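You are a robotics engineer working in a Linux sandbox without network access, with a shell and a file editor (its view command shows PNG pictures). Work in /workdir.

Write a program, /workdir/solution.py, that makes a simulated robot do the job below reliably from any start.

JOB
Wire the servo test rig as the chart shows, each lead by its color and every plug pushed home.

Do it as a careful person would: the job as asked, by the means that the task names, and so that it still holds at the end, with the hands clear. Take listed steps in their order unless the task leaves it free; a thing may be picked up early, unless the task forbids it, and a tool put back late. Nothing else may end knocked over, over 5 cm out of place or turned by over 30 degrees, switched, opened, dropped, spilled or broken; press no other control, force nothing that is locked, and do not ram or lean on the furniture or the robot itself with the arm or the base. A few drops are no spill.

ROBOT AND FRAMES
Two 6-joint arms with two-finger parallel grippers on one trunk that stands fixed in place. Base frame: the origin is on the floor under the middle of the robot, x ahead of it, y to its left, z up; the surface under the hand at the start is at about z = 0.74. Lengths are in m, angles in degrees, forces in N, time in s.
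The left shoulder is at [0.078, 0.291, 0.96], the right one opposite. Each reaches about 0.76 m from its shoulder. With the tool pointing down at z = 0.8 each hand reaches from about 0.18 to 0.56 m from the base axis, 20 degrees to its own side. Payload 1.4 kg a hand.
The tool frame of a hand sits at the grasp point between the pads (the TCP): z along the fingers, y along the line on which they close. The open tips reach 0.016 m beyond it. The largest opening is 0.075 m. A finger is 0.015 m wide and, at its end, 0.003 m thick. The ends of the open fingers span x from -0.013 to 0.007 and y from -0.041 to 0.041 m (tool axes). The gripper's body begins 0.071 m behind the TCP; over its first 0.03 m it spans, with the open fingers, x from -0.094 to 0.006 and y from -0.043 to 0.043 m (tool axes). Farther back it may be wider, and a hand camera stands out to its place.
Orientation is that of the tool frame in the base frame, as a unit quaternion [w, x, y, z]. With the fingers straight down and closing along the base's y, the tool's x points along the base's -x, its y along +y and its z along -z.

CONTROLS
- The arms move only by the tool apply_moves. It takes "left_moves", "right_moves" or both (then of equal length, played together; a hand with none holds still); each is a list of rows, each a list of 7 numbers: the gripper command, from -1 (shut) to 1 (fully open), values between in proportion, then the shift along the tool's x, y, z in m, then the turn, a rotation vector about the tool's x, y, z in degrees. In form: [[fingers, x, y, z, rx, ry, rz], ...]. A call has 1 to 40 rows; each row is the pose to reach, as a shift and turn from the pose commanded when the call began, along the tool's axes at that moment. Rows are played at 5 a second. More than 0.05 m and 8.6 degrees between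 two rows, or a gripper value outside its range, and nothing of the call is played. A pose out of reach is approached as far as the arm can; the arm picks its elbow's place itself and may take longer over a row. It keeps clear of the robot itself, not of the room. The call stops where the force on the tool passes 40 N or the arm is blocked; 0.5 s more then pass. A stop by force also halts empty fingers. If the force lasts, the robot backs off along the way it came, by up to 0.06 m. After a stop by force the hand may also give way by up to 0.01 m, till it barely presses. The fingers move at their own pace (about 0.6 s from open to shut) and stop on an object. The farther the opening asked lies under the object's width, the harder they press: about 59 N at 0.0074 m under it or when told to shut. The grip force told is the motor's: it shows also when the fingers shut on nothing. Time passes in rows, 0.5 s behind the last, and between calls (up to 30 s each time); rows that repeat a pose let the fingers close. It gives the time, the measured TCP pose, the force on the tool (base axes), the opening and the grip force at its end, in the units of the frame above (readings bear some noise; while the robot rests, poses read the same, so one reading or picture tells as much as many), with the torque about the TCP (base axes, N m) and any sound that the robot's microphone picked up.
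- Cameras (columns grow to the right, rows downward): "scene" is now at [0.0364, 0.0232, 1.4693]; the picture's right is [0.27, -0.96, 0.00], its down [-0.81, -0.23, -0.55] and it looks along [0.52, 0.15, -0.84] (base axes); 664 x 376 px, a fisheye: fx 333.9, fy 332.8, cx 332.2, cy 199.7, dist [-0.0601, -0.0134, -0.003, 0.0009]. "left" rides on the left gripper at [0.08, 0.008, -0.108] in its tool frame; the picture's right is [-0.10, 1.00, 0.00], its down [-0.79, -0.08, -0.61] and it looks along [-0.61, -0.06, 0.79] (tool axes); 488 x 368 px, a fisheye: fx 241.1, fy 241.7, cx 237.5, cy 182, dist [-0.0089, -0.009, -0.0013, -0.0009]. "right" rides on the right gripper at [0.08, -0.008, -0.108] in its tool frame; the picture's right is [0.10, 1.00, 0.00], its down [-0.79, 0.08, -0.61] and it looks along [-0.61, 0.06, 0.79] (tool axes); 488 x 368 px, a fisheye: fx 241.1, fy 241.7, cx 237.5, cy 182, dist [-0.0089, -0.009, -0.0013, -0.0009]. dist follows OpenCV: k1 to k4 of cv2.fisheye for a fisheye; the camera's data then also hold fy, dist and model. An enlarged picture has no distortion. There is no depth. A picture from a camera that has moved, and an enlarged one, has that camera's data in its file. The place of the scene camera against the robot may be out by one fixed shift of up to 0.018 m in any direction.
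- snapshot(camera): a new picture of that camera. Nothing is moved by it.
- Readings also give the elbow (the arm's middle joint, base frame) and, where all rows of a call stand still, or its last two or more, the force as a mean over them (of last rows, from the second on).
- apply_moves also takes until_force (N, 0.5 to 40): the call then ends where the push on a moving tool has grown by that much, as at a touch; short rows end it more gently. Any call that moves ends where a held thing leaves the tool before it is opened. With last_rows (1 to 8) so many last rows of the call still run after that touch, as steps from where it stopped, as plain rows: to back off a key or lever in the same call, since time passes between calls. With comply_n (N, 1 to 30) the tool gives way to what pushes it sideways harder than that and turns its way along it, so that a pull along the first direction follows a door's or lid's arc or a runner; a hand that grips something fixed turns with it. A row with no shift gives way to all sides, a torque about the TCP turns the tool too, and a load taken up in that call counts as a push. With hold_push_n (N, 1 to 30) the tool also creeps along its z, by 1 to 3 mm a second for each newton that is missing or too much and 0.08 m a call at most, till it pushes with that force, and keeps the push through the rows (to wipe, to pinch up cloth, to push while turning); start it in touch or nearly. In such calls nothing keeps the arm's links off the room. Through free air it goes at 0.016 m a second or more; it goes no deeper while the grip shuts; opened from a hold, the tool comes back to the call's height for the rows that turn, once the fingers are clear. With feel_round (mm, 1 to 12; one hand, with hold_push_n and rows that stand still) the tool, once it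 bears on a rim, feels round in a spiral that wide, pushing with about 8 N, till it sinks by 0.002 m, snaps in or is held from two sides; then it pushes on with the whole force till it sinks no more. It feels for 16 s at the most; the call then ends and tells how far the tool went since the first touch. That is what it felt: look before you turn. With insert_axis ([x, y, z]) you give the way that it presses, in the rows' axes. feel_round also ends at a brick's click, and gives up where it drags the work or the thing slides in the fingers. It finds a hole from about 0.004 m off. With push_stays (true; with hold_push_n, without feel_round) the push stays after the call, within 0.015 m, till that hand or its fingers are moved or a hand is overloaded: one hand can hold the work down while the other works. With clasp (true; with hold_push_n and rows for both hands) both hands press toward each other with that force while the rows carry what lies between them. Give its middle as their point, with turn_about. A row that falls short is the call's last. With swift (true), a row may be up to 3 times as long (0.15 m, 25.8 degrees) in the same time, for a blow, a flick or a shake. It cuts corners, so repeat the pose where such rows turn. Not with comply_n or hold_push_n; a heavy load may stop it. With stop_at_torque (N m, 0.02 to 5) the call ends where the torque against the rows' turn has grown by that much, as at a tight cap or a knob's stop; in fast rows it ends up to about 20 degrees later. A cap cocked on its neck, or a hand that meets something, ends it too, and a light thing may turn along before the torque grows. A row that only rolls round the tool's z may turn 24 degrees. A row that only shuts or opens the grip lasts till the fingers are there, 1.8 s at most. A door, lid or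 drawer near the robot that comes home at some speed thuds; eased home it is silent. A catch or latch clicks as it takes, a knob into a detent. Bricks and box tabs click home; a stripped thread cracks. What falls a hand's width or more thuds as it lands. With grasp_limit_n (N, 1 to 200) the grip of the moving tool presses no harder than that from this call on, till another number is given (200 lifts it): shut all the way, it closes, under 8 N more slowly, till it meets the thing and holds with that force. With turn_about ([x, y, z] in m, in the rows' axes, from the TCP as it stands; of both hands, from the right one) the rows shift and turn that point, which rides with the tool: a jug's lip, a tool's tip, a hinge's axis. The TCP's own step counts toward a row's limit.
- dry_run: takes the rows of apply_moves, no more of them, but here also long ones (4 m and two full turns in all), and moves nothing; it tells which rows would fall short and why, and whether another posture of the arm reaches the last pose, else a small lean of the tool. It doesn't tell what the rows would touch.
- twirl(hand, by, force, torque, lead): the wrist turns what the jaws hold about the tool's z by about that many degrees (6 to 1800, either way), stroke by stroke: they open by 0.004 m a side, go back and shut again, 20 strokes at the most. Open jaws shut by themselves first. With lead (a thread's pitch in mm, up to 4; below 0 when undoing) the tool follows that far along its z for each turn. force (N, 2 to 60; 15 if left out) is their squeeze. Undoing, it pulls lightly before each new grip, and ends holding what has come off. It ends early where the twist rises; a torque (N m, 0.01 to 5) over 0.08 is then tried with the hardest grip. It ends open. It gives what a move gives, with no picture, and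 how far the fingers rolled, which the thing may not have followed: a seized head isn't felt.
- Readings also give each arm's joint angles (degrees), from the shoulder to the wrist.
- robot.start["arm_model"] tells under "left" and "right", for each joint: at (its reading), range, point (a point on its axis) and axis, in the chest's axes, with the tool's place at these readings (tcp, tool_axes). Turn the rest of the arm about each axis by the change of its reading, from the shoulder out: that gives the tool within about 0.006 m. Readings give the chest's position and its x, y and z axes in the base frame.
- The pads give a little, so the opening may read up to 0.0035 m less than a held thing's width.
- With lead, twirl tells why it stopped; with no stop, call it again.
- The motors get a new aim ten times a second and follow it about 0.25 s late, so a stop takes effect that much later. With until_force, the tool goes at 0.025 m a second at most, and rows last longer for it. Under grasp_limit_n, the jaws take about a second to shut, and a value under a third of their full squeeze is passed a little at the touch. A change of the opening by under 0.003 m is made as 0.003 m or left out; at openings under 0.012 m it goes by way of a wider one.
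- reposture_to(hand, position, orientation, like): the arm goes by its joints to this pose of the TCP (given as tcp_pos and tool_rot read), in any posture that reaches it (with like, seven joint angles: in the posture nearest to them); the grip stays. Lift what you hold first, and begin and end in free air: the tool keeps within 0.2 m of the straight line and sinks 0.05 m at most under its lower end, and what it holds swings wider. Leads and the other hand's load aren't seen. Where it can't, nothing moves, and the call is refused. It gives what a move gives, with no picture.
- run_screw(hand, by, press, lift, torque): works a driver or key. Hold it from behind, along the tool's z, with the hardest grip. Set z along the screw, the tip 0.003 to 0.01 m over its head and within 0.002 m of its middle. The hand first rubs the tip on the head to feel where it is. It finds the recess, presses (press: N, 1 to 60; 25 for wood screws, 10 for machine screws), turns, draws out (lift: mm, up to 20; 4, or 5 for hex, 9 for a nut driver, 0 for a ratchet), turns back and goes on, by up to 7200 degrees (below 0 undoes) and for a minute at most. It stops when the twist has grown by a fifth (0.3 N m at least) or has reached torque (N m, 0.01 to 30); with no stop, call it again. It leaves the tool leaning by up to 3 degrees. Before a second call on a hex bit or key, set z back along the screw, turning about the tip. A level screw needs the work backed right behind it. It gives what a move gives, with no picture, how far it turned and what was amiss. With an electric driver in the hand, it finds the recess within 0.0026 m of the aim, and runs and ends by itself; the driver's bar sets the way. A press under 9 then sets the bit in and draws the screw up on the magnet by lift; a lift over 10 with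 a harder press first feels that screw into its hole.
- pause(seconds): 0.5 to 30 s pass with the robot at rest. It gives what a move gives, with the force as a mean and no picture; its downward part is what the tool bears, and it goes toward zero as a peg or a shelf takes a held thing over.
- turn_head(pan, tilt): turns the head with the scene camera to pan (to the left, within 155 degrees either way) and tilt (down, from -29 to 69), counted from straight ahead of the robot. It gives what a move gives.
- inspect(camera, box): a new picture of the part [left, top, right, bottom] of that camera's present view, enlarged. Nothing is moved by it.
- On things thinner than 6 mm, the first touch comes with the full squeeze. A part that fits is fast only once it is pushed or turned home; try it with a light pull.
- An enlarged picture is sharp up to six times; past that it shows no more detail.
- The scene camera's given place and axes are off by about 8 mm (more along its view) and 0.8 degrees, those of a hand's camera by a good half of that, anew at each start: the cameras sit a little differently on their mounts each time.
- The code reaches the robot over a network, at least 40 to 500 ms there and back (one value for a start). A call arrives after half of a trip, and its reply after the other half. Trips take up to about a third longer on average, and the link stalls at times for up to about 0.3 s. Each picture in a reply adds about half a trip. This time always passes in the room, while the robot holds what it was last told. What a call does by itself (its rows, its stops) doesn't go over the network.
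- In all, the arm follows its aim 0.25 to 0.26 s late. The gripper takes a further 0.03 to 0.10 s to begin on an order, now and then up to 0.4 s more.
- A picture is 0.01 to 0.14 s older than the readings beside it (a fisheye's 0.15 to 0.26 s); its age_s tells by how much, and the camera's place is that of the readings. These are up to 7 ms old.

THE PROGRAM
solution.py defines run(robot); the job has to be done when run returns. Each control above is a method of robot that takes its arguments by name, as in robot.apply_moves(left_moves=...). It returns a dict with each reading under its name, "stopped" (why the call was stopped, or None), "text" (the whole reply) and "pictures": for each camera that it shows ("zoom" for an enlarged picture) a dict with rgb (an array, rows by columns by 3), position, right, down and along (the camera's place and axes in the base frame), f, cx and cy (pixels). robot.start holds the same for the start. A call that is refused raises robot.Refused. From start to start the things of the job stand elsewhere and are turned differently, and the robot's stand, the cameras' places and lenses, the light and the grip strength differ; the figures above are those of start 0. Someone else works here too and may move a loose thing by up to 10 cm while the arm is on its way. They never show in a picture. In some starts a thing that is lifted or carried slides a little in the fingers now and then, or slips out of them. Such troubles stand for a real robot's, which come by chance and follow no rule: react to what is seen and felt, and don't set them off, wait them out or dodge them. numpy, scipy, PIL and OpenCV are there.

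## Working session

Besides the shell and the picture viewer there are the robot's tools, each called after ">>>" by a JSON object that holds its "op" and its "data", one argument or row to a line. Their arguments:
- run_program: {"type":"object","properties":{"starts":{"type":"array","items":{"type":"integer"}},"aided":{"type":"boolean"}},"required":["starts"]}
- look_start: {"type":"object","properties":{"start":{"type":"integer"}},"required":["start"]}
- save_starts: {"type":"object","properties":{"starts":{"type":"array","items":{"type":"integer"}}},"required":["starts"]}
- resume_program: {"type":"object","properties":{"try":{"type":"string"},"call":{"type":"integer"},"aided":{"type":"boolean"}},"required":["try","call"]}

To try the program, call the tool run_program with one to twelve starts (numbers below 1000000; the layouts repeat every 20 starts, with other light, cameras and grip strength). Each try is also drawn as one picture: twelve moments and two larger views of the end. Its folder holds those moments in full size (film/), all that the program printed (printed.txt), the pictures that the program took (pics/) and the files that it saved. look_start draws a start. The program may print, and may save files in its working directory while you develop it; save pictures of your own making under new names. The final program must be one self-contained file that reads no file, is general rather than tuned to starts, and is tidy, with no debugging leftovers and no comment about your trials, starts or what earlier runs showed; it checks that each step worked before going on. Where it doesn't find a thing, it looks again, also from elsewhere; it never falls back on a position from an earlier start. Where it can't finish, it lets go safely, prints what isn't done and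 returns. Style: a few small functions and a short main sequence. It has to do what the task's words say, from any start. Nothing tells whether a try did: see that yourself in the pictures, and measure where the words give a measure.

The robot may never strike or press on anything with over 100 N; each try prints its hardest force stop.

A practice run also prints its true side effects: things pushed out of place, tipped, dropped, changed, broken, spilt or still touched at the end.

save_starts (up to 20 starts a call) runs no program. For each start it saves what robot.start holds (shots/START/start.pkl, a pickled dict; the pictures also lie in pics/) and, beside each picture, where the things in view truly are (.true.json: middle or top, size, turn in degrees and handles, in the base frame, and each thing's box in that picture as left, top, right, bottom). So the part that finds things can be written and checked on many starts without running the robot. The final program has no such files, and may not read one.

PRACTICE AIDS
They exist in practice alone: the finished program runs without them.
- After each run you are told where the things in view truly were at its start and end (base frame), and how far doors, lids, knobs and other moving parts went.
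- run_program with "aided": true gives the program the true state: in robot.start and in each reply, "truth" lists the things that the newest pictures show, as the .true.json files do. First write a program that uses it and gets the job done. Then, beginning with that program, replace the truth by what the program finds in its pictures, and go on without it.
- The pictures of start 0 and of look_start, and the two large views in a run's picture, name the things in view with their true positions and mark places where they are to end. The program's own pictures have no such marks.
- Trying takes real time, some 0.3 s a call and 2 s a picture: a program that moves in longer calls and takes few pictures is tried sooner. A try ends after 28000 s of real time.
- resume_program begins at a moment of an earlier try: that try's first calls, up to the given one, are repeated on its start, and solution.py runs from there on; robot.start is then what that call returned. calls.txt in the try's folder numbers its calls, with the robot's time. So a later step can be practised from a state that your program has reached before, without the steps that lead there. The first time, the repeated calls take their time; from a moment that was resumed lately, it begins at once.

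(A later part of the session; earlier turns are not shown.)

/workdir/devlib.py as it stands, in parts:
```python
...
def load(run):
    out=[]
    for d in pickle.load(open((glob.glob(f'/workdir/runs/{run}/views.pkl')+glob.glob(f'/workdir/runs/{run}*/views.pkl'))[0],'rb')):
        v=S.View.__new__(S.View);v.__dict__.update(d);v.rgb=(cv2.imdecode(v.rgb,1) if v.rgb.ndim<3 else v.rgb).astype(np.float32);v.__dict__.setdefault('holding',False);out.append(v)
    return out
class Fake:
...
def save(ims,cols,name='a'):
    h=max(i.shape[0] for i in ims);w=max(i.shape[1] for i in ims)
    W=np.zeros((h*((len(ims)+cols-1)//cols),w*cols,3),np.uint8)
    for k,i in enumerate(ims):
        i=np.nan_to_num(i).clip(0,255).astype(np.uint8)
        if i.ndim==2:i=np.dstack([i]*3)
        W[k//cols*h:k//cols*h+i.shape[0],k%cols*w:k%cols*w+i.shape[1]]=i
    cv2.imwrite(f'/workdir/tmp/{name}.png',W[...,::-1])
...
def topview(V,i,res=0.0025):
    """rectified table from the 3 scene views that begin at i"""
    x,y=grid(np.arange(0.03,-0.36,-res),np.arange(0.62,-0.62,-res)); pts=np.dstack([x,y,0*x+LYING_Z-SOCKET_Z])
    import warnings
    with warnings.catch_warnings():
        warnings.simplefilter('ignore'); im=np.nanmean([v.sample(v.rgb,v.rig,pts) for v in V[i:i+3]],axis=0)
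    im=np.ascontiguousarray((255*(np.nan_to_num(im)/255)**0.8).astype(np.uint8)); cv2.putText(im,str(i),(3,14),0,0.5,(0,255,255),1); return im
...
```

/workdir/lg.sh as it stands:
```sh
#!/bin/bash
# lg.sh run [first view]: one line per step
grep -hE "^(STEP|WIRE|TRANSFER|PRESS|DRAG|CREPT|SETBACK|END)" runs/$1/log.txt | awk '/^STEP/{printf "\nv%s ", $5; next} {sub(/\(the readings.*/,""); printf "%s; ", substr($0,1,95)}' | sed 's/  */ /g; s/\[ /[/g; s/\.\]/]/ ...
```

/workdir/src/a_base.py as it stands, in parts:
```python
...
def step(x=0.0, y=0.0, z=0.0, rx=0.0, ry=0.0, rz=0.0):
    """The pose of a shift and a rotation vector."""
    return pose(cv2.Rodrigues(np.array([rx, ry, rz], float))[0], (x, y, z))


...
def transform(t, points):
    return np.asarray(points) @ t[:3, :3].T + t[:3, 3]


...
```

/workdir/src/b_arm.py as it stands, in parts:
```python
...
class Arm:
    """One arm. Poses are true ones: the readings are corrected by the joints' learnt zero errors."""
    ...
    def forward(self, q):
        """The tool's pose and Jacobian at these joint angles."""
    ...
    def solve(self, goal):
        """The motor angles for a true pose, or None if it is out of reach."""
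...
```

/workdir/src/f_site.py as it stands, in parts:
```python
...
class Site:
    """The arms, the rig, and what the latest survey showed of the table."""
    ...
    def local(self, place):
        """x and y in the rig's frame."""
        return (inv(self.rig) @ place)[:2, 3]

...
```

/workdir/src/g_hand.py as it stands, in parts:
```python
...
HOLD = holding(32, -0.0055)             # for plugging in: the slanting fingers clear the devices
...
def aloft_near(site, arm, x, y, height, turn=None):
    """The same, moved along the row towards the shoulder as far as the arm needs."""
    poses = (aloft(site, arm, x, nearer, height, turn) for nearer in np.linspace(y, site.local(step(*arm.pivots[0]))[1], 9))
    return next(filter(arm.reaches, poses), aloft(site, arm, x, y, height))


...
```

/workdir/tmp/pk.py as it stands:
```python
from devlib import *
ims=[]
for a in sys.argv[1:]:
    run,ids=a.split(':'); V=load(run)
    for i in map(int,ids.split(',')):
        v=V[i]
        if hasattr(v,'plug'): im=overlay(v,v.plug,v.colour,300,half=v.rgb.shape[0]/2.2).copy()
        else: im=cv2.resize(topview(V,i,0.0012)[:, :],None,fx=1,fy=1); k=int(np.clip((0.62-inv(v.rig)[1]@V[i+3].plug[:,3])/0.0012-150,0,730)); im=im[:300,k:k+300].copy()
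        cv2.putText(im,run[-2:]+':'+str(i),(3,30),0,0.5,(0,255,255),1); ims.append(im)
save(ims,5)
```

```bash
cd /workdir && cat devlib.py tmp/ends.py tmp/seat.py res.py
```

```text
import pickle,sys,cv2,numpy as np,glob
sys.path.insert(0,'/workdir')
import solution as S
from solution import *
np.set_printoptions(precision=2,suppress=True,linewidth=200)
def load(run):
    out=[]
    for d in pickle.load(open((glob.glob(f'/workdir/runs/{run}/views.pkl')+glob.glob(f'/workdir/runs/{run}*/views.pkl'))[0],'rb')):
        v=S.View.__new__(S.View);v.__dict__.update(d);v.rgb=(cv2.imdecode(v.rgb,1) if v.rgb.ndim<3 else v.rgb).astype(np.float32);v.__dict__.setdefault('holding',False);out.append(v)
    return out
class Fake:
    def __init__(s,k): s.start=pickle.load(open(f'/workdir/shots/{k}/start.pkl','rb'))
def save(ims,cols,name='a'):
    h=max(i.shape[0] for i in ims);w=max(i.shape[1] for i in ims)
    W=np.zeros((h*((len(ims)+cols-1)//cols),w*cols,3),np.uint8)
    for k,i in enumerate(ims):
        i=np.nan_to_num(i).clip(0,255).astype(np.uint8)
        if i.ndim==2:i=np.dstack([i]*3)
        W[k//cols*h:k//cols*h+i.shape[0],k%cols*w:k%cols*w+i.shape[1]]=i
    cv2.imwrite(f'/workdir/tmp/{name}.png',W[...,::-1])
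S.dev_print=lambda *a:None
def overlay(v,plug,colour,size=300,half=None):
    im=np.ascontiguousarray((255*(v.rgb/255)**0.7).astype(np.uint8))
    c=v.project(plug,[(-0.004,0,0)])[0]; h=half or 0.032*v.f/norm(plug[:3,3]-v.camera[:3,3])
    s=size/(2*h); M=np.array([[s,0,size/2-s*c[0]],[0,s,size/2-s*c[1]]])
    im=cv2.warpAffine(im,M,(size,size))
    p,a,r,o=plug_outline(v,plug,colour)
    for uv in v.project(plug,p+o*r[:,None]): cv2.circle(im,tuple(int(t) for t in (M@[*uv,1])*16),20,(255,0,255),-1,cv2.LINE_AA,4)
    if hasattr(v,'dev') and len(v.dev['found']):
        for uv in v.project(np.eye(4),v.dev['found']): cv2.circle(im,tuple(int(t) for t in (M@[*uv,1])*16),12,(0,255,255),-1,cv2.LINE_AA,4)
    return im[::-1,::-1] if hasattr(v,'side') else im
def table_colour0(V,side):
    v=[v for v in V if getattr(v,'side',None)==side][0]
    return np.median(v.rgb[:150].reshape(-1,3),axis=0)
def truth_plug(v,colour):
    ts=[t for t in v.truth if t['name']==colour+' plug']
    t=min(ts,key=lambda t:norm(v.tool[:2,3]-t['centre'][:2]))
    return step(*t['centre'],rz=np.radians(t['yaw']+90))@step(x=(SLEEVE_LENGTH-PIN_LENGTH[colour])/2)
def shifts2(r,s):
    x,y=grid(np.arange(-r,r+1e-9,s),np.arange(-r,r+1e-9,s)); return np.c_[x.ravel(),y.ravel(),0*x.ravel()]
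def show(run,ids,cols=6,size=300,half=None):
    V=load(run); ims=[]
    for i in ids:
        v=V[i]
        if hasattr(v,'plug'):
            src=v.rgb
            if hasattr(v,'seen'):
                src=v.rgb.copy()
                for uv in v.project(v.seen,EDGES[0]):
                    if 0<=uv[0]<src.shape[1] and 0<=uv[1]<src.shape[0]: src[int(uv[1]+.5)-0:int(uv[1]+.5)+1,int(uv[0]+.5):int(uv[0]+.5)+1]=(255,0,0)
            keep=v.rgb; v.rgb=src; im=overlay(v,v.plug,v.colour,size,half).copy(); v.rgb=keep
        else:
            im=cv2.resize((255*(v.rgb/255)**0.7).astype(np.uint8),(size,size),interpolation=cv2.INTER_AREA)
            if hasattr(v,'side'): im=im[::-1,::-1].copy()
        cv2.putText(im,str(i),(3,14),0,0.5,(0,255,255),1); ims.append(im)
    save(ims,cols)
def topview(V,i,res=0.0025):
    """rectified table from the 3 scene views that begin at i"""
    x,y=grid(np.arange(0.03,-0.36,-res),np.arange(0.62,-0.62,-res)); pts=np.dstack([x,y,0*x+LYING_Z-SOCKET_Z])
    import warnings
    with warnings.catch_warnings():
        warnings.simplefilter('ignore'); im=np.nanmean([v.sample(v.rgb,v.rig,pts) for v in V[i:i+3]],axis=0)
    im=np.ascontiguousarray((255*(np.nan_to_num(im)/255)**0.8).astype(np.uint8)); cv2.putText(im,str(i),(3,14),0,0.5,(0,255,255),1); return im
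def tops(run,first=0,last=9999,cols=3,res=0.0025,every=1):
    import re
    V=load(run); ids=[int(n) for n in re.findall(r'STEP t \S+ view (\d+)',open(f'/workdir/runs/{run}/log.txt').read())]
    save([topview(V,i,res) for i in ids if first<=i<=last and i+3<=len(V)][::every],cols)
from devlib import *
import re
ims=[]
for run in sys.argv[1:]:
    V=load(run); ids=[int(n) for n in re.findall(r'STEP t \S+ view (\d+)',open(f'/workdir/runs/{run}/log.txt').read())]
    ids=[i for i in ids if i+3<=len(V)]
    im=topview(V,ids[-1],0.0016); cv2.putText(im,run,(40,14),0,0.5,(0,255,255),1); ims.append(im)
save(ims,2)
from devlib import *
import re
for run in sys.argv[1:]:
    V=load(run); L=open(f'/workdir/runs/{run}/log.txt').read()
    steps=[(int(a),eval(b)) for a,b in re.findall(r'STEP t \S+ view (\d+) wired (\[.*\])',L)]
    s=Site.__new__(Site); out={}
    for i,wired in steps:
        if i+3>len(V): continue
        s.rig=V[i].rig
        for colour in CHART:
            for k in [k for k in CHART[colour] if k in wired]:
                j=int(np.argmin(abs(np.array([0.4,0,-0.4])-SOCKET_Y[k]))); v=V[i+j]
                key=(colour,j)
                if getattr(v,'key',None)!=key: v.key=key; v.im=layers(v,colour)
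                sh=lattice(s.rig,(0.008,0.004,0),0.001)-0.006*s.rig[:3,0]
                p,sc=match_plug(v,v.im,colour,[s.home(k)],sh,0.0018)
                p3,share=fit_plug(v,v.im,colour,p,p,(0.003,0.003,0.0001,0.01,0.01,0.05),(0.002,0.0015,0.001))
                f=lambda p:np.r_[(inv(s.home(k))@p)[:2,3]*1000,np.degrees(heading(inv(s.home(k))@p))]
                out.setdefault(k,[]).append(np.r_[i,f(p)[0],f(p3),sc,share])
        for v in V[i:i+3]: v.im=v.rgb=None
    pickle.dump(out,open(f'/workdir/tmp/seat_{run}.pkl','wb'))
    a=np.concatenate([np.array(o) for o in out.values()])
    print(run,'x pct',np.percentile(a[:,2],[0,2,50,100]).round(1),[(k,[(int(r[0]),round(r[2],1),round(r[5],2)) for r in o if r[2]<-1.8 or r[2]<o[0][2]-1][:3],round(o[0][2],1)) for k,o in out.items() if any(r[2]<-1.8 or r[2]<o[0][2]-1 for r in o)],flush=True)
import sys,re,glob
for f in sorted(glob.glob('runs/%s*/log.txt'%sys.argv[1])):
    k=f.split('start')[1].split('/')[0]; out=''; L=open(f).read().split('\n'); first=True
    for i,l in enumerate(L):
        if l.startswith(('WIRE','PRESS')): first=True
        if 'RESULT' in l:
            w=l.replace('[',' ').replace(']',' ').split()
            aim=list(map(float,w[7:9])); end=list(map(float,w[10:13]))
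            if first: out+='\n %s %s %s%s:'%(k,w[1][0],w[2][:3],w[3]); first=False
            out+=' %s(%.1f %.1f|%.1f %.1f %.1f)'%('OK' if w[5]=='True' else 'x',*aim,*end)
    print(out,end='')
print()
```

```bash
cd /workdir && cat > tmp/q.py <<'E'
from devlib import *
V=load('029_start58'); save([topview(V,i,0.0012) for i in (95,101,111,170,332)],1)
E
./py tmp/q.py; grep -A14 "view 111 " runs/029_start58/log.txt | cut -c1-200;  grep -A24 "view 175 " runs/029_start58/log.txt | cut -c1-200
```

```text
STEP t 796.5 view 111 wired [0, 1, 8, 9]
   red seats [[0.95, -0.7], [0.91, -0.4]] []
   orange seats [[0.17], [0.25]] [(0.97, -51, -70, -59), (0.96, -82, -76, -108)]
   white seats [[0.26], [0.37]] [(0.97, -96, -422, 1), (0.96, -91, -502, -6)]
   blue seats [[0.32], [0.18]] [(0.94, -93, 415, 5), (0.94, -103, 486, 16)]
   green seats [[0.95, 0.2], [0.92, 0.4]] []
   yellow seats [[0.19], [0.2]] [(0.92, -73, 50, 117), (0.82, -39, 76, 110)]
SETBACK yellow no hand can move the yellow plug
STEP t 796.5 view 114 wired [0, 1, 8, 9]
   red seats [[0.95, -0.6], [0.9, -0.5]] []
   orange seats [[0.17], [0.25]] [(0.97, -51, -70, -59), (0.96, -82, -76, -108)]
   white seats [[0.25], [0.36]] [(0.97, -96, -422, 1), (0.96, -91, -502, -6)]
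   blue seats [[0.32], [0.17]] [(0.96, -93, 415, 5), (0.93, -103, 486, 16)]
   green seats [[0.95, 0.2], [0.92, 0.5]] []
   yellow seats [[0.19], [0.19]] [(0.92, -73, 50, 117), (0.8, -40, 76, 114)]
STEP t 1073.3 view 175 wired [0, 1, 2, 8, 9]
   red seats [[0.95, -0.6], [0.91, -0.3]] []
   orange seats [[0.92, -0.4], [0.23]] [(0.94, -106, 115, -175), (0.86, -137, 203, 170), (0.74, -71, 132, -78)]
   white seats [[0.26], [0.35]] [(0.97, -96, -422, 1), (0.96, -91, -502, -6)]
   blue seats [[0.25], [0.22]] [(0.95, -93, 415, 5), (0.93, -103, 486, 16)]
   green seats [[0.95, 0.1], [0.93, 0.5]] []
   yellow seats [[0.19], [0.2]] [(0.89, -122, 27, 106), (0.86, -33, 71, 102)]
TRANSFER orange [-106.  115.] -> [-95.  80.] 87 left 2 0
   find0.02 #178 orange score 0.71 share 0.42 [405.85 262.92 748.25] [0.06 0.19] -170.9
   find0.10 #178 orange score 0.89 share 0.92 [399.7  263.43 750.19] [-23.87   0.3 ] -172.2
   chosen #178 orange score 0.80 share 0.00 [399.7  263.43 750.19] [-23.87   0.3 ] -172.2
   find0.02 #179 orange score 0.61 share 1.00 [400.14 262.35 749.23] [-23.68  -0.15] -171.9
   pick miss 0 [ 2.94 -1.99  5.28 -0.12  0.09 -0.13]
   find0.02 #180 orange score 0.60 share 0.86 [397.34 261.79 750.61] [-23.18  -0.72] -172.4
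   pick miss 1 [-1.71 -0.29 -2.04  0.15  0.5   0.57]
   find0.02 #181 orange score 0.60 share 1.00 [397.2  261.82 750.7 ] [-22.71  -0.9 ] -172.4
   pick miss 2 [-0.58  1.25 -1.16  0.02  0.2  -0.12]
   width 0.0126
   truth [412. 261. 747.] 7.0 90 believed [398.27 261.34 750.69]
   laid [418.75 231.87 750.43]
STEP t 1120.2 view 182 wired [0, 1, 2, 8, 9]
   red seats [[0.95, -0.7], [0.91, -0.2]] []
   orange seats [[0.92, -0.2], [0.23]] [(0.93, -98, 126, -179), (0.83, -136, 199, 170), (0.73, -63, 139, -66)]
   white seats [[0.26], [0.35]] [(0.97, -96, -422, 1), (0.96, -91, -502, -6)]
   blue seats [[0.25], [0.22]] [(0.95, -93, 415, 5), (0.93, -103, 486, 16)]
```

View /workdir/tmp/a.png

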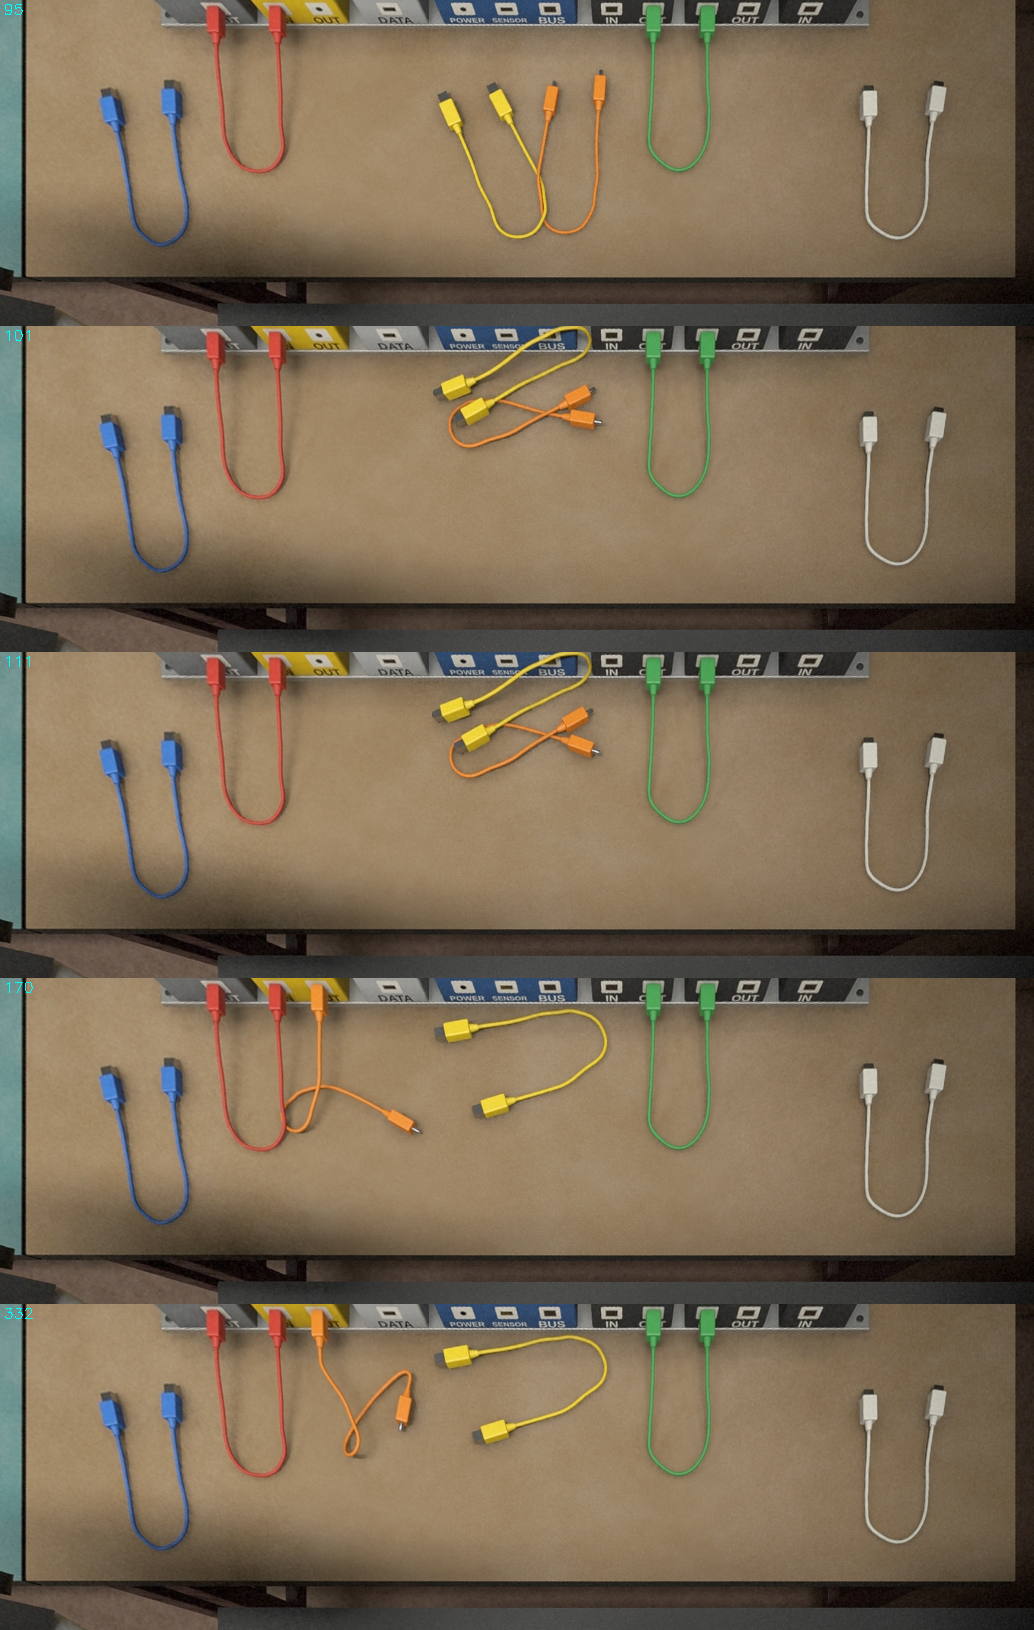

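```bash
cd /workdir && cat > tmp/q.py <<'E'
from devlib import *
V=load('029_start46'); save([topview(V,i,0.0016) for i in (37,51,144,186,202,217,223,231,246,252,265,291)],2)
E
./py tmp/q.py; awk '/view 217 /,/view 265 /' runs/029_start46/log.txt | grep -vE "find0|pick miss|line|rig fit|chosen|swung|tip|truth|hold #" | cut -c1-170 | head -70
```

```text
STEP t 1719.9 view 217 wired [0, 1, 2, 4, 6, 7, 8, 9]
   red seats [[0.97, 0.1], [0.94, -0.0]] []
   orange seats [[0.93, 0.1], [0.97, 0.3]] []
   white seats [[0.24], [0.32]] [(0.98, -98, -483, 4), (0.94, -92, -418, 0)]
   blue seats [[0.95, -0.1], [0.95, -0.2]] []
   green seats [[0.96, 0.3], [0.92, 0.1]] []
   yellow seats [[0.2], [0.19]] [(0.83, -139, 76, 120)]
TRANSFER white [ -92. -418.] -> [-155.   20.] 0 right 0 -0.12
   width 0.016
   LAND right [-155.   20.] aside -120 heading 0
   laid [343.86 129.49 753.8 ]
   !! right 1786.7 ["right hand out of reach, approached as far as the arm can: row 1 (row 1: the arm would meet the robot's body; short by 0.021 m and 2.0 degrees)"]
   !! right 1790.5 ['heard: pop, pop, pop']
STEP t 1790.5 view 223 wired [0, 1, 2, 4, 6, 7, 8, 9]
   red seats [[0.97, -0.0], [0.94, 0.0]] []
   orange seats [[0.93, 0.0], [0.98, 0.2]] []
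   white seats [[0.24], [0.32]] [(0.93, -73, -359, -41), (0.75, -90, -237, 71)]
   blue seats [[0.76, -0.7], [0.18]] [(0.99, -27, -228, 30)]
   green seats [[0.19], [0.29]] [(0.92, -16, -295, 71), (0.89, -61, -329, 120)]
   yellow seats [[0.29], [0.19]] [(0.83, -139, 76, 120)]
TRANSFER white [ -90. -237.] -> [-155.   20.] 0 right 0 -0.09
   width 0.016
   LAND right [-155.   20.] aside -90 heading 0
   laid [374.74 109.9  752.17]
STEP t 1898.9 view 231 wired [0, 1, 2, 4, 6, 7, 8, 9]
   red seats [[0.97, -0.0], [0.94, 0.0]] []
   orange seats [[0.93, 0.1], [0.98, 0.3]] []
   white seats [[0.24], [0.32]] [(0.9, -145, 12, 7), (0.9, -158, -26, -60)]
   blue seats [[0.82, -0.7], [0.18]] [(0.94, -30, -241, 4)]
   green seats [[0.19], [0.25]] [(0.92, -16, -295, 71), (0.89, -61, -328, 120)]
   yellow seats [[0.29], [0.19]] [(0.83, -139, 76, 120)]
WIRE white [-145.   12.] -> 3 left bearing -8 0 0
   width 0.016
   hold [-0.8   0.   -1.49  0.    0.17  0.  ] 0.016
   FELT left white [-3.99  1.25  4.84]
   !! left 1996.8 ['heard: snap', 'stopped in row 15 (left hand): the arm was blocked; the commanded pose is now the measured one']
   pressed 26 [11.16  0.4   1.75] True
   RESULT left white 3 26 True aim [-0.03  0.43] end [ 1.05 -0.2   0.07]
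STEP t 2007.1 view 246 wired [0, 1, 2, 3, 4, 6, 7, 8, 9]
   red seats [[0.97, 0.0], [0.94, 0.0]] []
   orange seats [[0.93, 0.0], [0.98, 0.3]] []
   white seats [[0.75, -0.8], [0.32]] [(0.85, -170, 84, -124), (0.61, -118, 162, -124)]
   blue seats [[0.82, -0.7], [0.18]] [(0.94, -30, -241, 4)]
   green seats [[0.19], [0.25]] [(0.92, -16, -295, 71), (0.89, -61, -328, 120)]
   yellow seats [[0.29], [0.18]] [(0.84, -138, 76, 116)]
TRANSFER white [-170.   84.] -> [-125.  -40.] 0 left 1 0
   width 0.016
   laid [399.08  51.01 753.02]
STEP t 2086.3 view 252 wired [0, 1, 2, 3, 4, 6, 7, 8, 9]
   red seats [[0.97, 0.1], [0.94, -0.1]] []
   orange seats [[0.93, 0.1], [0.98, 0.2]] []
   white seats [[0.75, -0.6], [0.31]] [(0.93, -126, -40, -49), (0.79, -154, 98, 165)]
   blue seats [[0.82, -0.8], [0.18]] [(0.94, -30, -241, 4)]
   green seats [[0.19], [0.25]] [(0.92, -16, -295, 71), (0.89, -61, -328, 120)]
   yellow seats [[0.29], [0.19]] [(0.73, -136, 74, 116)]
WIRE white [-126.  -40.] -> 5 left bearing -24 0 0
   width 0.016
   hold [ 0.07  0.   -0.12  0.   -0.3   0.  ] 0.016
   FELT left white [-3.34  0.58  5.33]
   !! left 2172.2 ['heard: snap']
   pressed 26 [9.06 0.28 0.4 ] True
   RESULT left white 5 26 True aim [-0.28  0.25] end [ 0.58 -0.19 -0.07]
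STEP t 2182.4 view 265 wired [0, 1, 2, 3, 4, 5, 6, 7, 8, 9]
```

View /workdir/tmp/a.png

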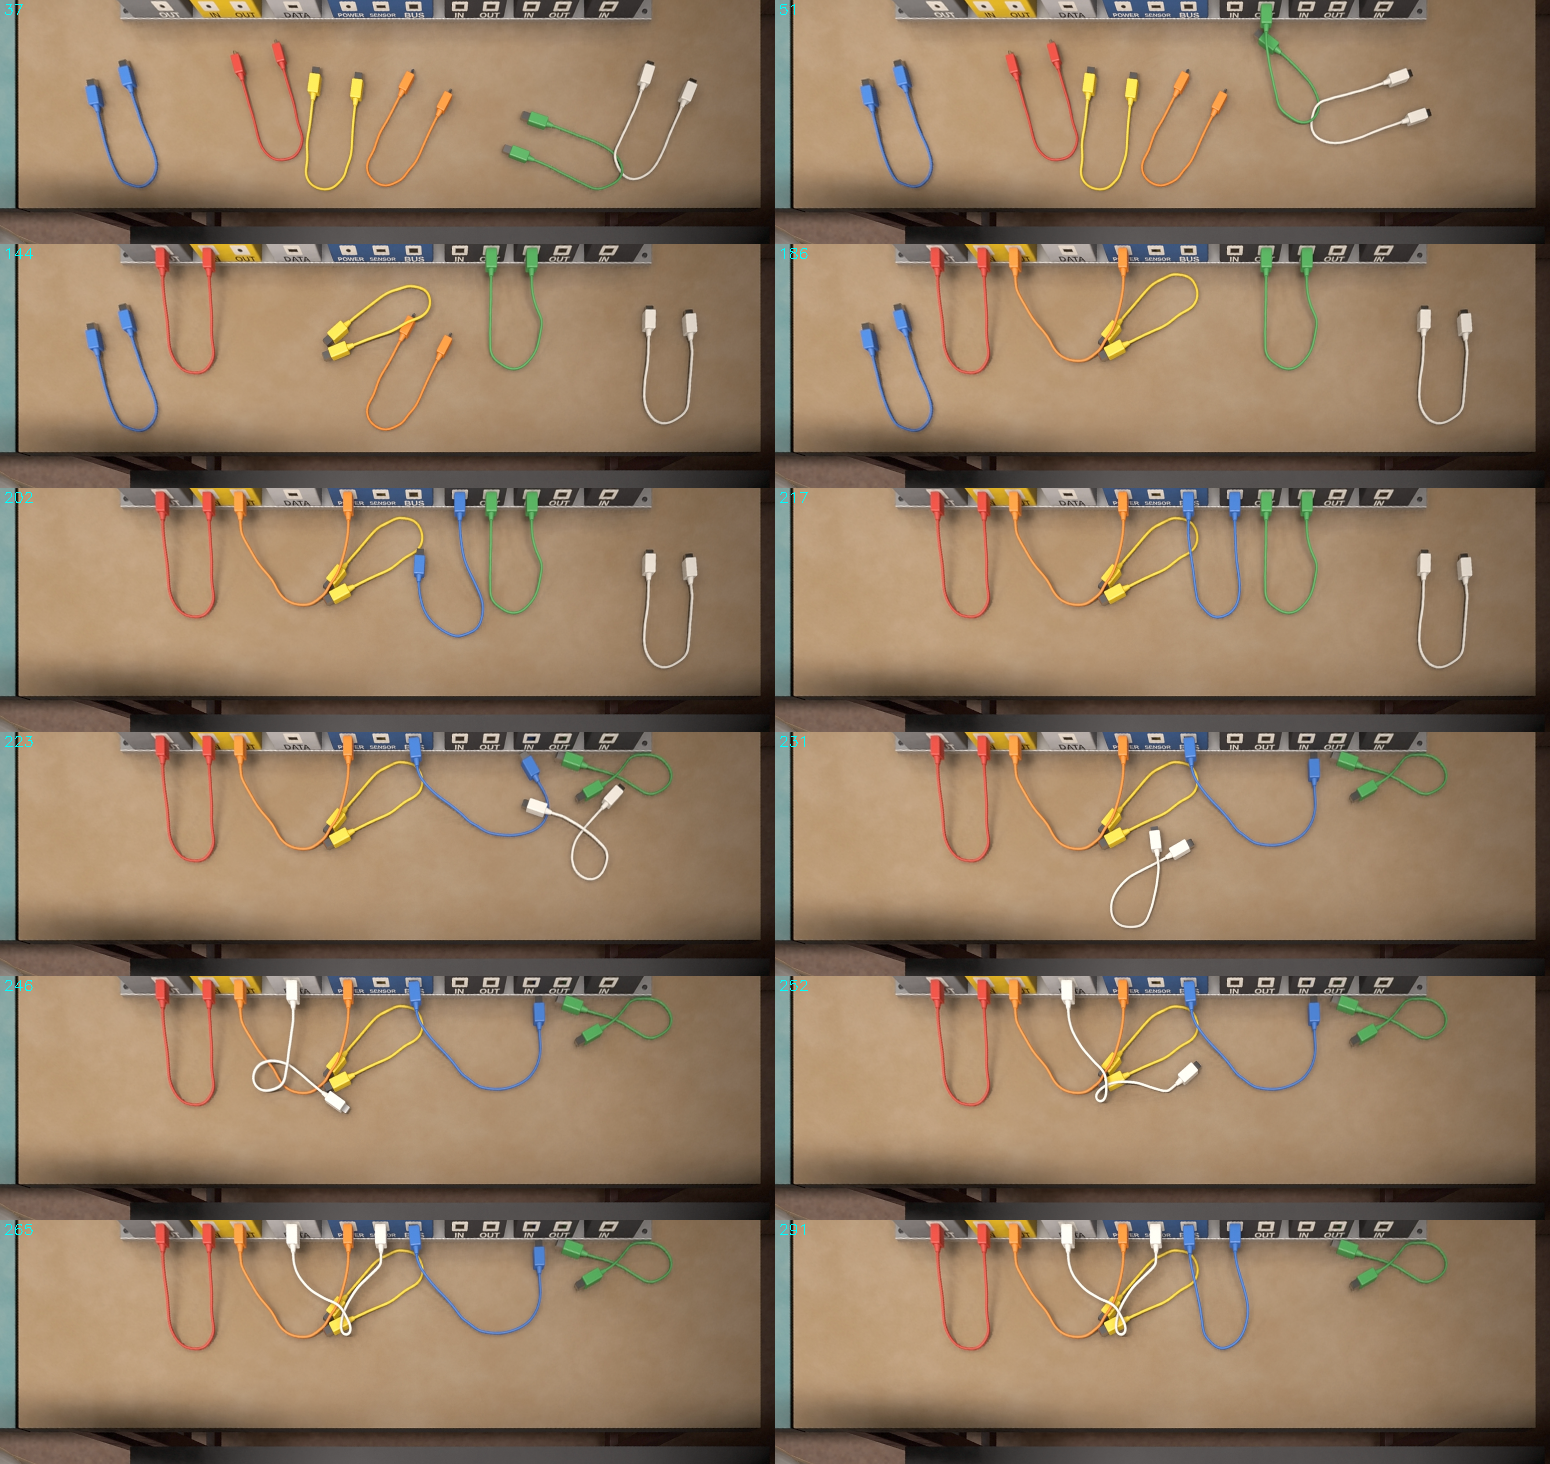

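```bash
cd /workdir && ls runs/029_start46; awk '$0 ~ /17[789][0-9]\./' runs/029_start46/calls.txt | cut -c1-260 | tail -14; head -3 runs/029_start46/calls.txt | cut -c1-200; grep -h "out of reach" runs/02[6-9]*/log.txt | cut -c1-170 | sed 's/[0-9.]\+/N/g' | sort | uniq -c; grep -c "pop" runs/02[6-9]*/log.txt | grep -v ":0"
```

```text
appr.pkl
calls.txt
film
film.png
log.txt
pics
printed.txt
solution.py
views.pkl
732 1770.9 s apply_moves
733 1778.4 s apply_moves
734 1780.6 s apply_moves
735 1782.1 s apply_moves
736 1783.8 s apply_moves
737 1785.3 s apply_moves
738 1786.7 s apply_moves
739 1787.8 s reposture_to
740 1790.5 s reposture_to
741 1790.9 s inspect
742 1791.5 s inspect
743 1792.1 s inspect
1 2.2 s reposture_to
2 4.7 s reposture_to
3 6.2 s turn_head
      5    !! left N ["left hand out of reach, approached as far as the arm can: row N (row N: the arm would meet the robot's body; short by N m and N degrees)"]
      1    !! right N ["right hand out of reach, approached as far as the arm can: row N (row N: the arm can't take that pose from this posture; short by N m and N degr
      5    !! right N ["right hand out of reach, approached as far as the arm can: row N (row N: the arm would meet the robot's body; short by N m and N degrees)"]
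      1 SETBACK blue out of reach
      3 SETBACK green out of reach
      7 SETBACK orange out of reach
      3 SETBACK white out of reach
      7 SETBACK yellow out of reach
runs/026_start26/log.txt:2
runs/026_start34/log.txt:19
runs/027_start21/log.txt:2
runs/027_start29/log.txt:1
runs/027_start35/log.txt:2
runs/027_start36/log.txt:8
runs/027_start50/log.txt:3
runs/027_start51/log.txt:1
runs/029_start42/log.txt:1
runs/029_start46/log.txt:1
runs/029_start57/log.txt:2
```

```bash
cd /workdir && grep -H -B2 -A2 "hand out of reach" runs/02[6-9]*/log.txt | cut -c6-260 | sed 's/.log.txt//; s/hand out of reach, approached as far as the arm can//' | grep -vE "seats|find0" | cut -c1-190; grep -H -B1 "pop" runs/029*/log.txt | cut -c1-200
```

```text
026_start34-SHAKE orange [-251.09  185.45] -> [-140.  -20.] left
026_start34:   !! left 1905.8 ["left : row 7 (row 7: the arm would meet the robot's body; short by 0.004 m and 0.0 degrees)"]
026_start34-SETBACK orange out of reach
026_start34-STEP t 1912.8 view 301 wired [0, 1, 8, 9, 10, 11]

027_start25-SHAKE yellow [-220.48   16.81] -> [-140.  100.] left
027_start25:   !! left 121.2 ["left : row 14 (row 14: the arm would meet the robot's body; short by 0.023 m and 5.0 degrees)"]
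027_start25-SETBACK yellow out of reach
027_start25-STEP t 128.0 view 14 wired []

027_start25-SHAKE orange [-269.46 -103.23] -> [-140. -420.] right
027_start25:   !! right 155.1 ["right : row 16 (row 16: the arm would meet the robot's body; short by 0.005 m and 1.0 degrees)"]
027_start25-SETBACK orange out of reach
027_start25-STEP t 162.7 view 17 wired []

027_start27-SHAKE orange [-266.24  -94.8 ] -> [-140.  -20.] left
027_start27:   !! left 183.2 ["left : row 15 (row 15: the arm would meet the robot's body; short by 0.006 m and 2.0 degrees)"]
027_start27-SETBACK orange out of reach
027_start27-STEP t 192.2 view 17 wired []

027_start29-SHAKE yellow [-269.05   22.  ] -> [-140. -420.] right
027_start29:   !! right 137.5 ["right : row 22 (row 22: the arm would meet the robot's body; short by 0.01 m and 1.0 degrees)"]
027_start29-SETBACK yellow out of reach
027_start29-STEP t 147.5 view 14 wired []

027_start35-SHAKE orange [-269.14  -26.  ] -> [-140.  -20.] left
027_start35:   !! left 166.8 ["left : row 4 (row 4: the arm would meet the robot's body; short by 0.008 m and 1.0 degrees)"]
027_start35-SETBACK orange out of reach
027_start35-STEP t 174.3 view 17 wired []

027_start35-SHAKE blue [-268.71  175.38] -> [-140.  -60.] left
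027_start35:   !! left 987.1 ["left : row 6 (row 6: the arm would meet the robot's body; short by 0.004 m and 0.0 degrees)"]
027_start35-SETBACK blue out of reach
027_start35-STEP t 993.9 view 141 wired [2, 4, 8, 9]

027_start51-SHAKE orange [-269.52  -79.86] -> [-140. -420.] right
027_start51:   !! right 176.7 ["right : row 17 (row 17: the arm would meet the robot's body; short by 0.005 m and 0.0 degrees)"]
027_start51-SETBACK orange out of reach
027_start51-STEP t 188.2 view 17 wired []

028_start74-   LAND right [-95. 140.] aside -120 heading 2
028_start74-   laid [432.87 160.66 760.15]
028_start74:   !! right 1262.5 ["right : row 4 (row 4: the arm can't take that pose from this posture; short by 0.01 m and 1.0 degrees)"]
028_start74-STEP t 1266.0 view 163 wired [0, 1, 2, 4, 8, 9, 10, 11]

029_start46-   LAND right [-155.   20.] aside -120 heading 0
029_start46-   laid [343.86 129.49 753.8 ]
029_start46:   !! right 1786.7 ["right : row 1 (row 1: the arm would meet the robot's body; short by 0.021 m and 2.0 degrees)"]
029_start46-   !! right 1790.5 ['heard: pop, pop, pop']
029_start46-STEP t 1790.5 view 223 wired [0, 1, 2, 4, 6, 7, 8, 9]

029_start57-DRAG green [ -89. -247.] at [-152.09 -227.51] by [-40.   -69.28] right
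029_start57-   pinched 0.0022 [ 0.31 -0.67  5.47]
029_start57:   !! right 633.0 ["right : row 2 (row 2: the arm would meet the robot's body; short by 0.005 m and 0.0 degrees)"]
029_start57-   laid [ 268.71 -202.63  754.5 ]
029_start57-STEP t 640.5 view 73 wired []
runs/029_start42/log.txt-   tip [ 8.84 -0.04  1.6 ]
runs/029_start42/log.txt:   !! right 1152.0 ['heard: pop']
--
runs/029_start46/log.txt-   !! right 1786.7 ["right hand out of reach, approached as far as the arm can: row 1 (row 1: the arm would meet the robot's body; short by 0.021 m and 2.0 degrees)"]
runs/029_start46/log.txt:   !! right 1790.5 ['heard: pop, pop, pop']
--
runs/029_start57/log.txt-   tip [10.93 -0.49  0.43]
runs/029_start57/log.txt:   !! right 943.2 ['heard: pop']
--
runs/029_start57/log.txt-   tip [ 9.65 -0.7   0.34]
runs/029_start57/log.txt:   !! right 1621.9 ['heard: pop']
```

```bash
cd /workdir && sed -n 724,741p runs/029_start46/calls.txt | tr '\n' ';'; echo; awk '$2>1870 && $2<1900' runs/029_start46/calls.txt | tr '\n' ';'; echo; cat > tmp/q.py <<'E'
from devlib import *
V=load('029_start46'); v=[v for v in V[217:223] if hasattr(v,'side')][-1]
arm=Arm(Fake(6),'right'); arm.zero_error=v.zero; print(np.degrees(v.zero))
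site=Site.__new__(Site); site.rig=v.rig; print(v.rig[:3,3])
tool=step(0.34386,0.12949,0.7538)@HOLD
for name,t in (('at',tool),('back',step(z=0.005)@tool@step(z=-0.03)),('up',step(z=0.115)@tool@step(z=-0.03)@step(ry=-0.2)),('aloft',aloft_near(site,arm,*site.local(tool),0.17))):
    q=arm.solve(t); print(name,t[:3,3],None if q is None else (np.degrees(q),transform(arm.forward(q)[0],(0,0,-0.19))))
E
./py tmp/q.py
```

```text
724 1748.8 s pause;725 1749.2 s inspect;726 1752.4 s apply_moves;727 1755.1 s apply_moves;728 1756.5 s pause;729 1756.9 s inspect;730 1759.0 s apply_moves;731 1765.5 s apply_moves;732 1770.9 s apply_moves;733 1778.4 s apply_moves;734 1780.6 s apply_moves;735 1782.1 s apply_moves;736 1783.8 s apply_moves;737 1785.3 s apply_moves;738 1786.7 s apply_moves;739 1787.8 s reposture_to;740 1790.5 s reposture_to;741 1790.9 s inspect;
765 1873.6 s apply_moves;766 1878.1 s apply_moves;767 1885.5 s apply_moves;768 1887.5 s apply_moves;769 1889.0 s apply_moves;770 1891.0 s apply_moves;771 1892.5 s apply_moves;772 1894.2 s apply_moves;773 1896.2 s apply_moves;774 1898.9 s reposture_to;775 1899.3 s inspect;776 1899.9 s inspect;
[ 0.73 -0.48  0.2  -0.71  2.73 -0.05]
[0.52 0.1  0.78]
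at [0.33 0.13 0.77] (array([ 62.23,  54.98,  74.91,  35.24, 115.43,  59.01]), array([0.23, 0.13, 0.93]))
back [0.31 0.13 0.8 ] None
up [0.31 0.13 0.91] (array([ 67.48,  40.02,  71.9 ,  49.7 , 126.96,  61.21]), array([0.19, 0.13, 1.05]))
aloft [0.36 0.13 0.91] (array([53.96, 31.82, 87.34, 20.58, 87.27,  0.05]), array([0.3 , 0.02, 1.05]))
```

```bash
cd /workdir && for s in 40 48 49 53 54 57 59; do echo "== $s"; ./lg.sh 029_start$s | grep -vE "^v[0-9]+ [TW] [a-z]+ \[[^;]*; $" | cut -c1-105; done
```

```text
== 40

v11 T blue [-187 280] >[-95 500] -1 l 1 -0.12; !! DROPPED from 0.41; 
v226 END t 1798.5; 

== 48

v159 W blue [-90 416] >7 l b-33 0 0; !! DROPPED from 0.30; 
v167 W blue [-68 487] >7 l b-33 0 0; !! no fit
v180 T blue [-68 486] >[-95 -100] -1 l 0 0.12; !! covered; 
v190 W blue [-86 507] >6 l b-25 -0 0; !! no fit
v203 T blue [-82 510] >[-95 -20] -1 l 0 -0.09; !! no fit
v211 DRAG blue [-81 511] at [-149 471.79] by [-0 -80] left; 
v214 W blue [-93 447] >6 l b-25 0 0; !! covered; 
v218 !! no hand can move the blue plug; 
v221 W blue [-93 447] >6 l b-25 -0 0; !! width; 
v227 !! no hand can move the blue plug; 
v230 W blue [-83 452] >6 l b-25 -0 0; !! is not where it was; 
v234 T blue [-90 455] >[-95 -40] -1 l 0 0.06; !! no fit
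v241 !! no hand can move the blue plug; 
v244 W blue [-89 457] >6 l b-25 -0 0; !! no fit
v251 !! no hand can move the blue plug; 
v254 W blue [-71 444] >6 l b-25 0 0; !! no fit
v261 DRAG blue [-85 463] at [-115 428 ] by [-40 69.28] left; 
v264 W blue [-124 529] >6 l b-25 -0 0; !! no fit
v310 T blue [-118 536] >[-95 -40] -1 l 0 -0.06; !! no fit
v323 W blue [-97 518] >7 l b-33 0 0; !! no fit
v336 DRAG blue [-111 535] at [-190 480.19] by [-80 0] left; !! the blue cable is not in the fingers; 
v345 DRAG blue [-122 540] at [-167 457.63] by [40 -69.28] left; 
v382 END t 2727.7; 

== 49

v114 W orange [-60 -26] >2 l b10 -0 0; !! DROPPED from 0.20; 
v120 T orange [-204 -77] >[-95 220] 0 l 1 -0.12; !! is not where it was; 
v124 T orange [-204 -77] >[-155 -40] 0 r 1 0; !! is not where it was; 
v128 W orange [-78 -95] >4 l b-12 0 0; !! no fit
v137 T orange [-72 -93] >[-95 60] 0 l 0 -0.12; !! width; 
v144 DRAG orange [-67 -91] at [-129 -74.12] by [-40 69.28] left; 
v147 W orange [-116 -30] >2 l b10 -0 0; !! no fit
v161 W orange [-136 79] >2 l b10 -0 0; !! has slid in the fingers; 
v257 END t 2139.6; 

== 53

v122 W orange [-46 -89] >2 l b-10 -0 0; !! DROPPED from 0.41; 
v130 W orange [-91 -215] >4 l b-29 0 0; !! out of reach; 
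v134 T orange [-91 -215] >[-95 60] 0 r 1 0.09; !! covered; 
v138 !! no hand can move the orange plug; 
v141 DRAG orange [-30 -193] at [-69 -75.77] by [0 80] right; 
v144 !! no hand can move the orange plug; 
v236 END t 1631.0; 

== 54

v24 T blue [-166 278] >[-95 500] 2 l 0 -0.12; !! stopped in row 2 (left hand): the force on the tool pass
v38 T blue [-125 391] >[-95 440] 2 l 0 0; !! covered; 
v42 T blue [-89 499] >[-95 540] 2 l 0 -0.06; !! DROPPED from 0.41; 
v67 !! no hand can move the red plug; 
v244 END t 1629.0; 

== 57

v44 W green [-90 -247] >8 r b31 0 0; !! is not where it was; 
v54 T green [-89 -247] >[-95 -160] -1 r 0 0; !! is not where it was; 
v64 DRAG green [-89 -247] at [-152 -227.51] by [-40 -69.28] right; 
v100 DRAG green [-96 -251] at [-119 -194] by [-69 -40 ] right; 
v109 PRESS green 8 right; 
v166 W yellow [-75 19] >11 r b7 0 0; !! DROPPED from 0.41; 
v173 !! no hand can move the yellow plug; 
v182 T yellow [-120 -188] >[-95 -320] -1 r 1 0; !! covered; 
v200 W yellow [-154 -151] >11 r b7 0 0; !! covered; 
v204 PRESS yellow 10 right; 
v327 END t 2451.5; 

== 59

v49 T green [-202 -134] >[-95 -180] -2 r 1 0; !! has moved; 
v162 W blue [-93 419] >7 l b-37 0 0; !! DROPPED from 0.30; 
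v169 W blue [-74 478] >7 l b-37 0 0; !! width; 
v176 W blue [-123 478] >6 l b-30 -0 0; !! width; 
v183 DRAG blue [-73 478] at [-89 393.59] by [-40 -69.28] left; 
v248 END t 1673.5; 
```

```bash
cd /workdir && awk '/view 24 /,/view 38 /' runs/029_start54/log.txt | grep -v seats | cut -c1-150 | head -40; echo; awk '/view 167 /,/view 180 /' runs/029_start48/log.txt | grep -v seats | cut -c1-130 | head -30; echo;  awk '/view 44 /,/view 54 /' runs/029_start57/log.txt | grep -v "seats.*\[\]" | cut -c1-150 | head -40
```

```text
STEP t 209.7 view 24 wired []
TRANSFER blue [-166.  278.] -> [-95. 500.] 2 left 0 -0.12
   find0.02 #27 blue score 0.99 share 1.00 [349.56 284.81 747.39] [-0.23 -0.07] 2.1
   find0.10 #27 blue score 0.99 share 1.00 [349.37 284.81 747.68] [-0.46  0.27] 2.0
   chosen #27 blue score 0.97 share 0.00 [349.56 284.81 747.39] [-0.23 -0.07] 2.1
   find0.02 #28 blue score 0.58 share 0.86 [352.83 285.31 744.41] [ 0.66 -0.37] 1.7
   pick miss 0 [-6.04 -0.19  6.93  0.13  0.53  0.46]
   find0.02 #29 blue score 0.56 share 0.86 [350.94 285.4  745.33] [0.99 0.52] 1.6
   pick miss 2 [ 0.6  -0.34 -1.81  0.02 -0.57  0.03]
   !! left 244.1 ['stopped in row 2 (left hand): the force on the tool passed its limit at 40 N (the readings are from after the stop); the commanded 
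SETBACK blue stopped in row 2 (left hand): the force on the tool passed its limit at 40 N (the readings are from after the stop); the commanded pose i
STEP t 249.1 view 30 wired []
TRANSFER blue [-153.  277.] -> [-95. 500.] 2 left 1 -0.12
   find0.02 #33 blue score 0.99 share 1.00 [363.55 285.17 747.12] [ 0.14 -0.74] -3.5
   find0.10 #33 blue score 0.99 share 1.00 [363.52 285.19 747.06] [ 0.19 -2.01] -3.4
   chosen #33 blue score 0.97 share 0.00 [363.55 285.17 747.12] [ 0.14 -0.45] -3.5
   find0.02 #34 blue score 0.99 share 1.00 [364.61 285.76 746.37] [ 0.47 -0.28] -3.2
   pick miss 0 [-0.48 -0.34  6.34  0.06 -0.27  0.  ]
   find0.02 #35 blue score 1.00 share 1.00 [363.65 286.12 747.22] [0.58 0.75] -3.1
   pick miss 1 [ 3.17 -0.84  0.73 -0.17 -1.54 -0.14]
   find0.02 #36 blue score 1.00 share 1.00 [363.71 286.19 747.26] [0.54 1.09] -3.2
   pick miss 2 [ 2.5   0.13  0.15  0.14 -0.84  0.19]
   find0.02 #37 blue score 1.00 share 1.00 [363.53 285.95 747.18] [0.39 1.02] -3.3
   pick miss 3 [ 0.44  0.74 -0.96  0.03  0.04  0.1 ]
   width 0.016
   truth [369. 277. 749.] -3.0 89 believed [364.12 287.58 747.17]
   LAND left [-95. 500.] aside -120 heading 2
   laid [415.62 513.13 749.25]
STEP t 314.7 view 38 wired []

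STEP t 1132.3 view 167 wired [0, 1, 2, 4, 8, 9, 10, 11]
WIRE blue [-68. 487.] -> 7 left bearing -33 0.12 0
   find0.02 #176 blue score 0.76 share 0.65 [467.74 628.48 729.83] [-0.81 -0.21] 13.0
   find0.10 #176 blue score 0.97 share 0.86 [445.51 624.81 753.88] [89.9   0.86] 13.1
   chosen #176 blue score 0.82 share 0.00 [445.51 624.81 753.88] [89.9   0.86] 13.1
   find0.02 #177 blue score 0.69 share 0.73 [446.2  624.02 753.  ] [89.09  4.61] 9.4
   pick miss 0 [ 0.58  3.84 11.8   0.07 -5.32  3.85]
   find0.02 #178 blue score 0.69 share 0.47 [444.44 624.13 752.35] [90.2   7.45] 8.9
   pick miss 4 [ 3.16  2.04 10.41  0.23 -4.53  0.8 ]
   find0.02 #179 blue score 0.75 share 0.45 [439.17 624.13 755.65] [89.82 11.25] 9.7
   pick miss 8 [ 7.84 -0.61  7.96  0.44 -5.48 -0.36]
SETBACK blue the fingers do not get round the blue plug
STEP t 1233.6 view 180 wired [0, 1, 2, 4, 8, 9, 10, 11]

STEP t 377.6 view 44 wired []
   red seats [[0.17], [0.17]] [(0.95, -73, 263, 3), (0.95, -68, 196, 3)]
   orange seats [[0.14], [0.18]] [(0.99, -156, -64, 48), (0.98, -110, -106, 48)]
   white seats [[0.22], [0.29]] [(0.95, -91, -417, -1), (0.94, -89, -502, -16)]
   blue seats [[0.16], [0.16]] [(0.95, -93, 417, 3), (0.92, -94, 492, 14)]
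   green seats [[0.17], [0.17]] [(0.78, -104, -254, 10)]
   yellow seats [[0.17], [0.16]] [(0.86, -75, 19, -16), (0.84, -54, 84, -16)]
   red seats [[0.17], [0.17]] [(0.95, -73, 263, 3), (0.95, -68, 196, 3)]
   orange seats [[0.14], [0.18]] [(0.99, -156, -64, 48), (0.98, -110, -106, 48)]
   white seats [[0.22], [0.29]] [(0.96, -91, -502, -12), (0.95, -91, -417, -1)]
   blue seats [[0.16], [0.16]] [(0.96, -93, 417, -1), (0.92, -93, 494, 10)]
   green seats [[0.17], [0.17]] [(0.78, -104, -254, 10), (0.75, -90, -247, -27)]
   yellow seats [[0.17], [0.16]] [(0.86, -75, 19, -16), (0.84, -54, 84, -16)]
WIRE green [ -90. -247.] -> 8 right bearing 31 0 0
   find0.02 #53 green score 0.53 share 0.28 [ 378.44 -170.75  747.85] [0.24 0.11] -10.8
   find0.10 #53 green score 0.66 share 0.53 [ 379.23 -169.    749.37] [89.8  14.86] -12.8
   chosen #53 green score 0.49 share 0.00 [ 379.23 -169.    749.37] [90.5   7.07] -12.8
SETBACK green the green plug is not where it was
STEP t 464.7 view 54 wired []
```

```bash
cd /workdir && cat pk.py; ./py pk.py 029_start54:27,28,29,34,35,36 029_start48:176,177,179,189,199,202 029_start57:53,63 029_start49:123,127,131,133
```

```text
# pk.py run:id,id,... : hand views with the fitted plug; a step's first id gives the top view round y (id@y in mm)
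from devlib import *
ims=[]
for a in sys.argv[1:]:
    run,ids=a.split(':'); V=load(run)
    for t in ids.split(','):
        i=int(t.split('@')[0]); v=V[i]
        if '@' in t: im=topview(V,i,0.0012); k=int(np.clip((0.62-int(t.split('@')[1])/1000)/0.0012-150,0,730)); im=im[:300,k:k+300].copy()
        elif hasattr(v,'plug'): im=overlay(v,v.plug,v.colour,300,half=v.rgb.shape[0]/2.2).copy()
        else: im=cv2.resize((255*(v.rgb/255)**0.7).astype(np.uint8),(300,300),interpolation=cv2.INTER_AREA)[::-1,::-1].copy()
        cv2.putText(im,run[-2:]+':'+str(i),(3,30),0,0.5,(0,255,255),1); ims.append(im)
save(ims,5)
```

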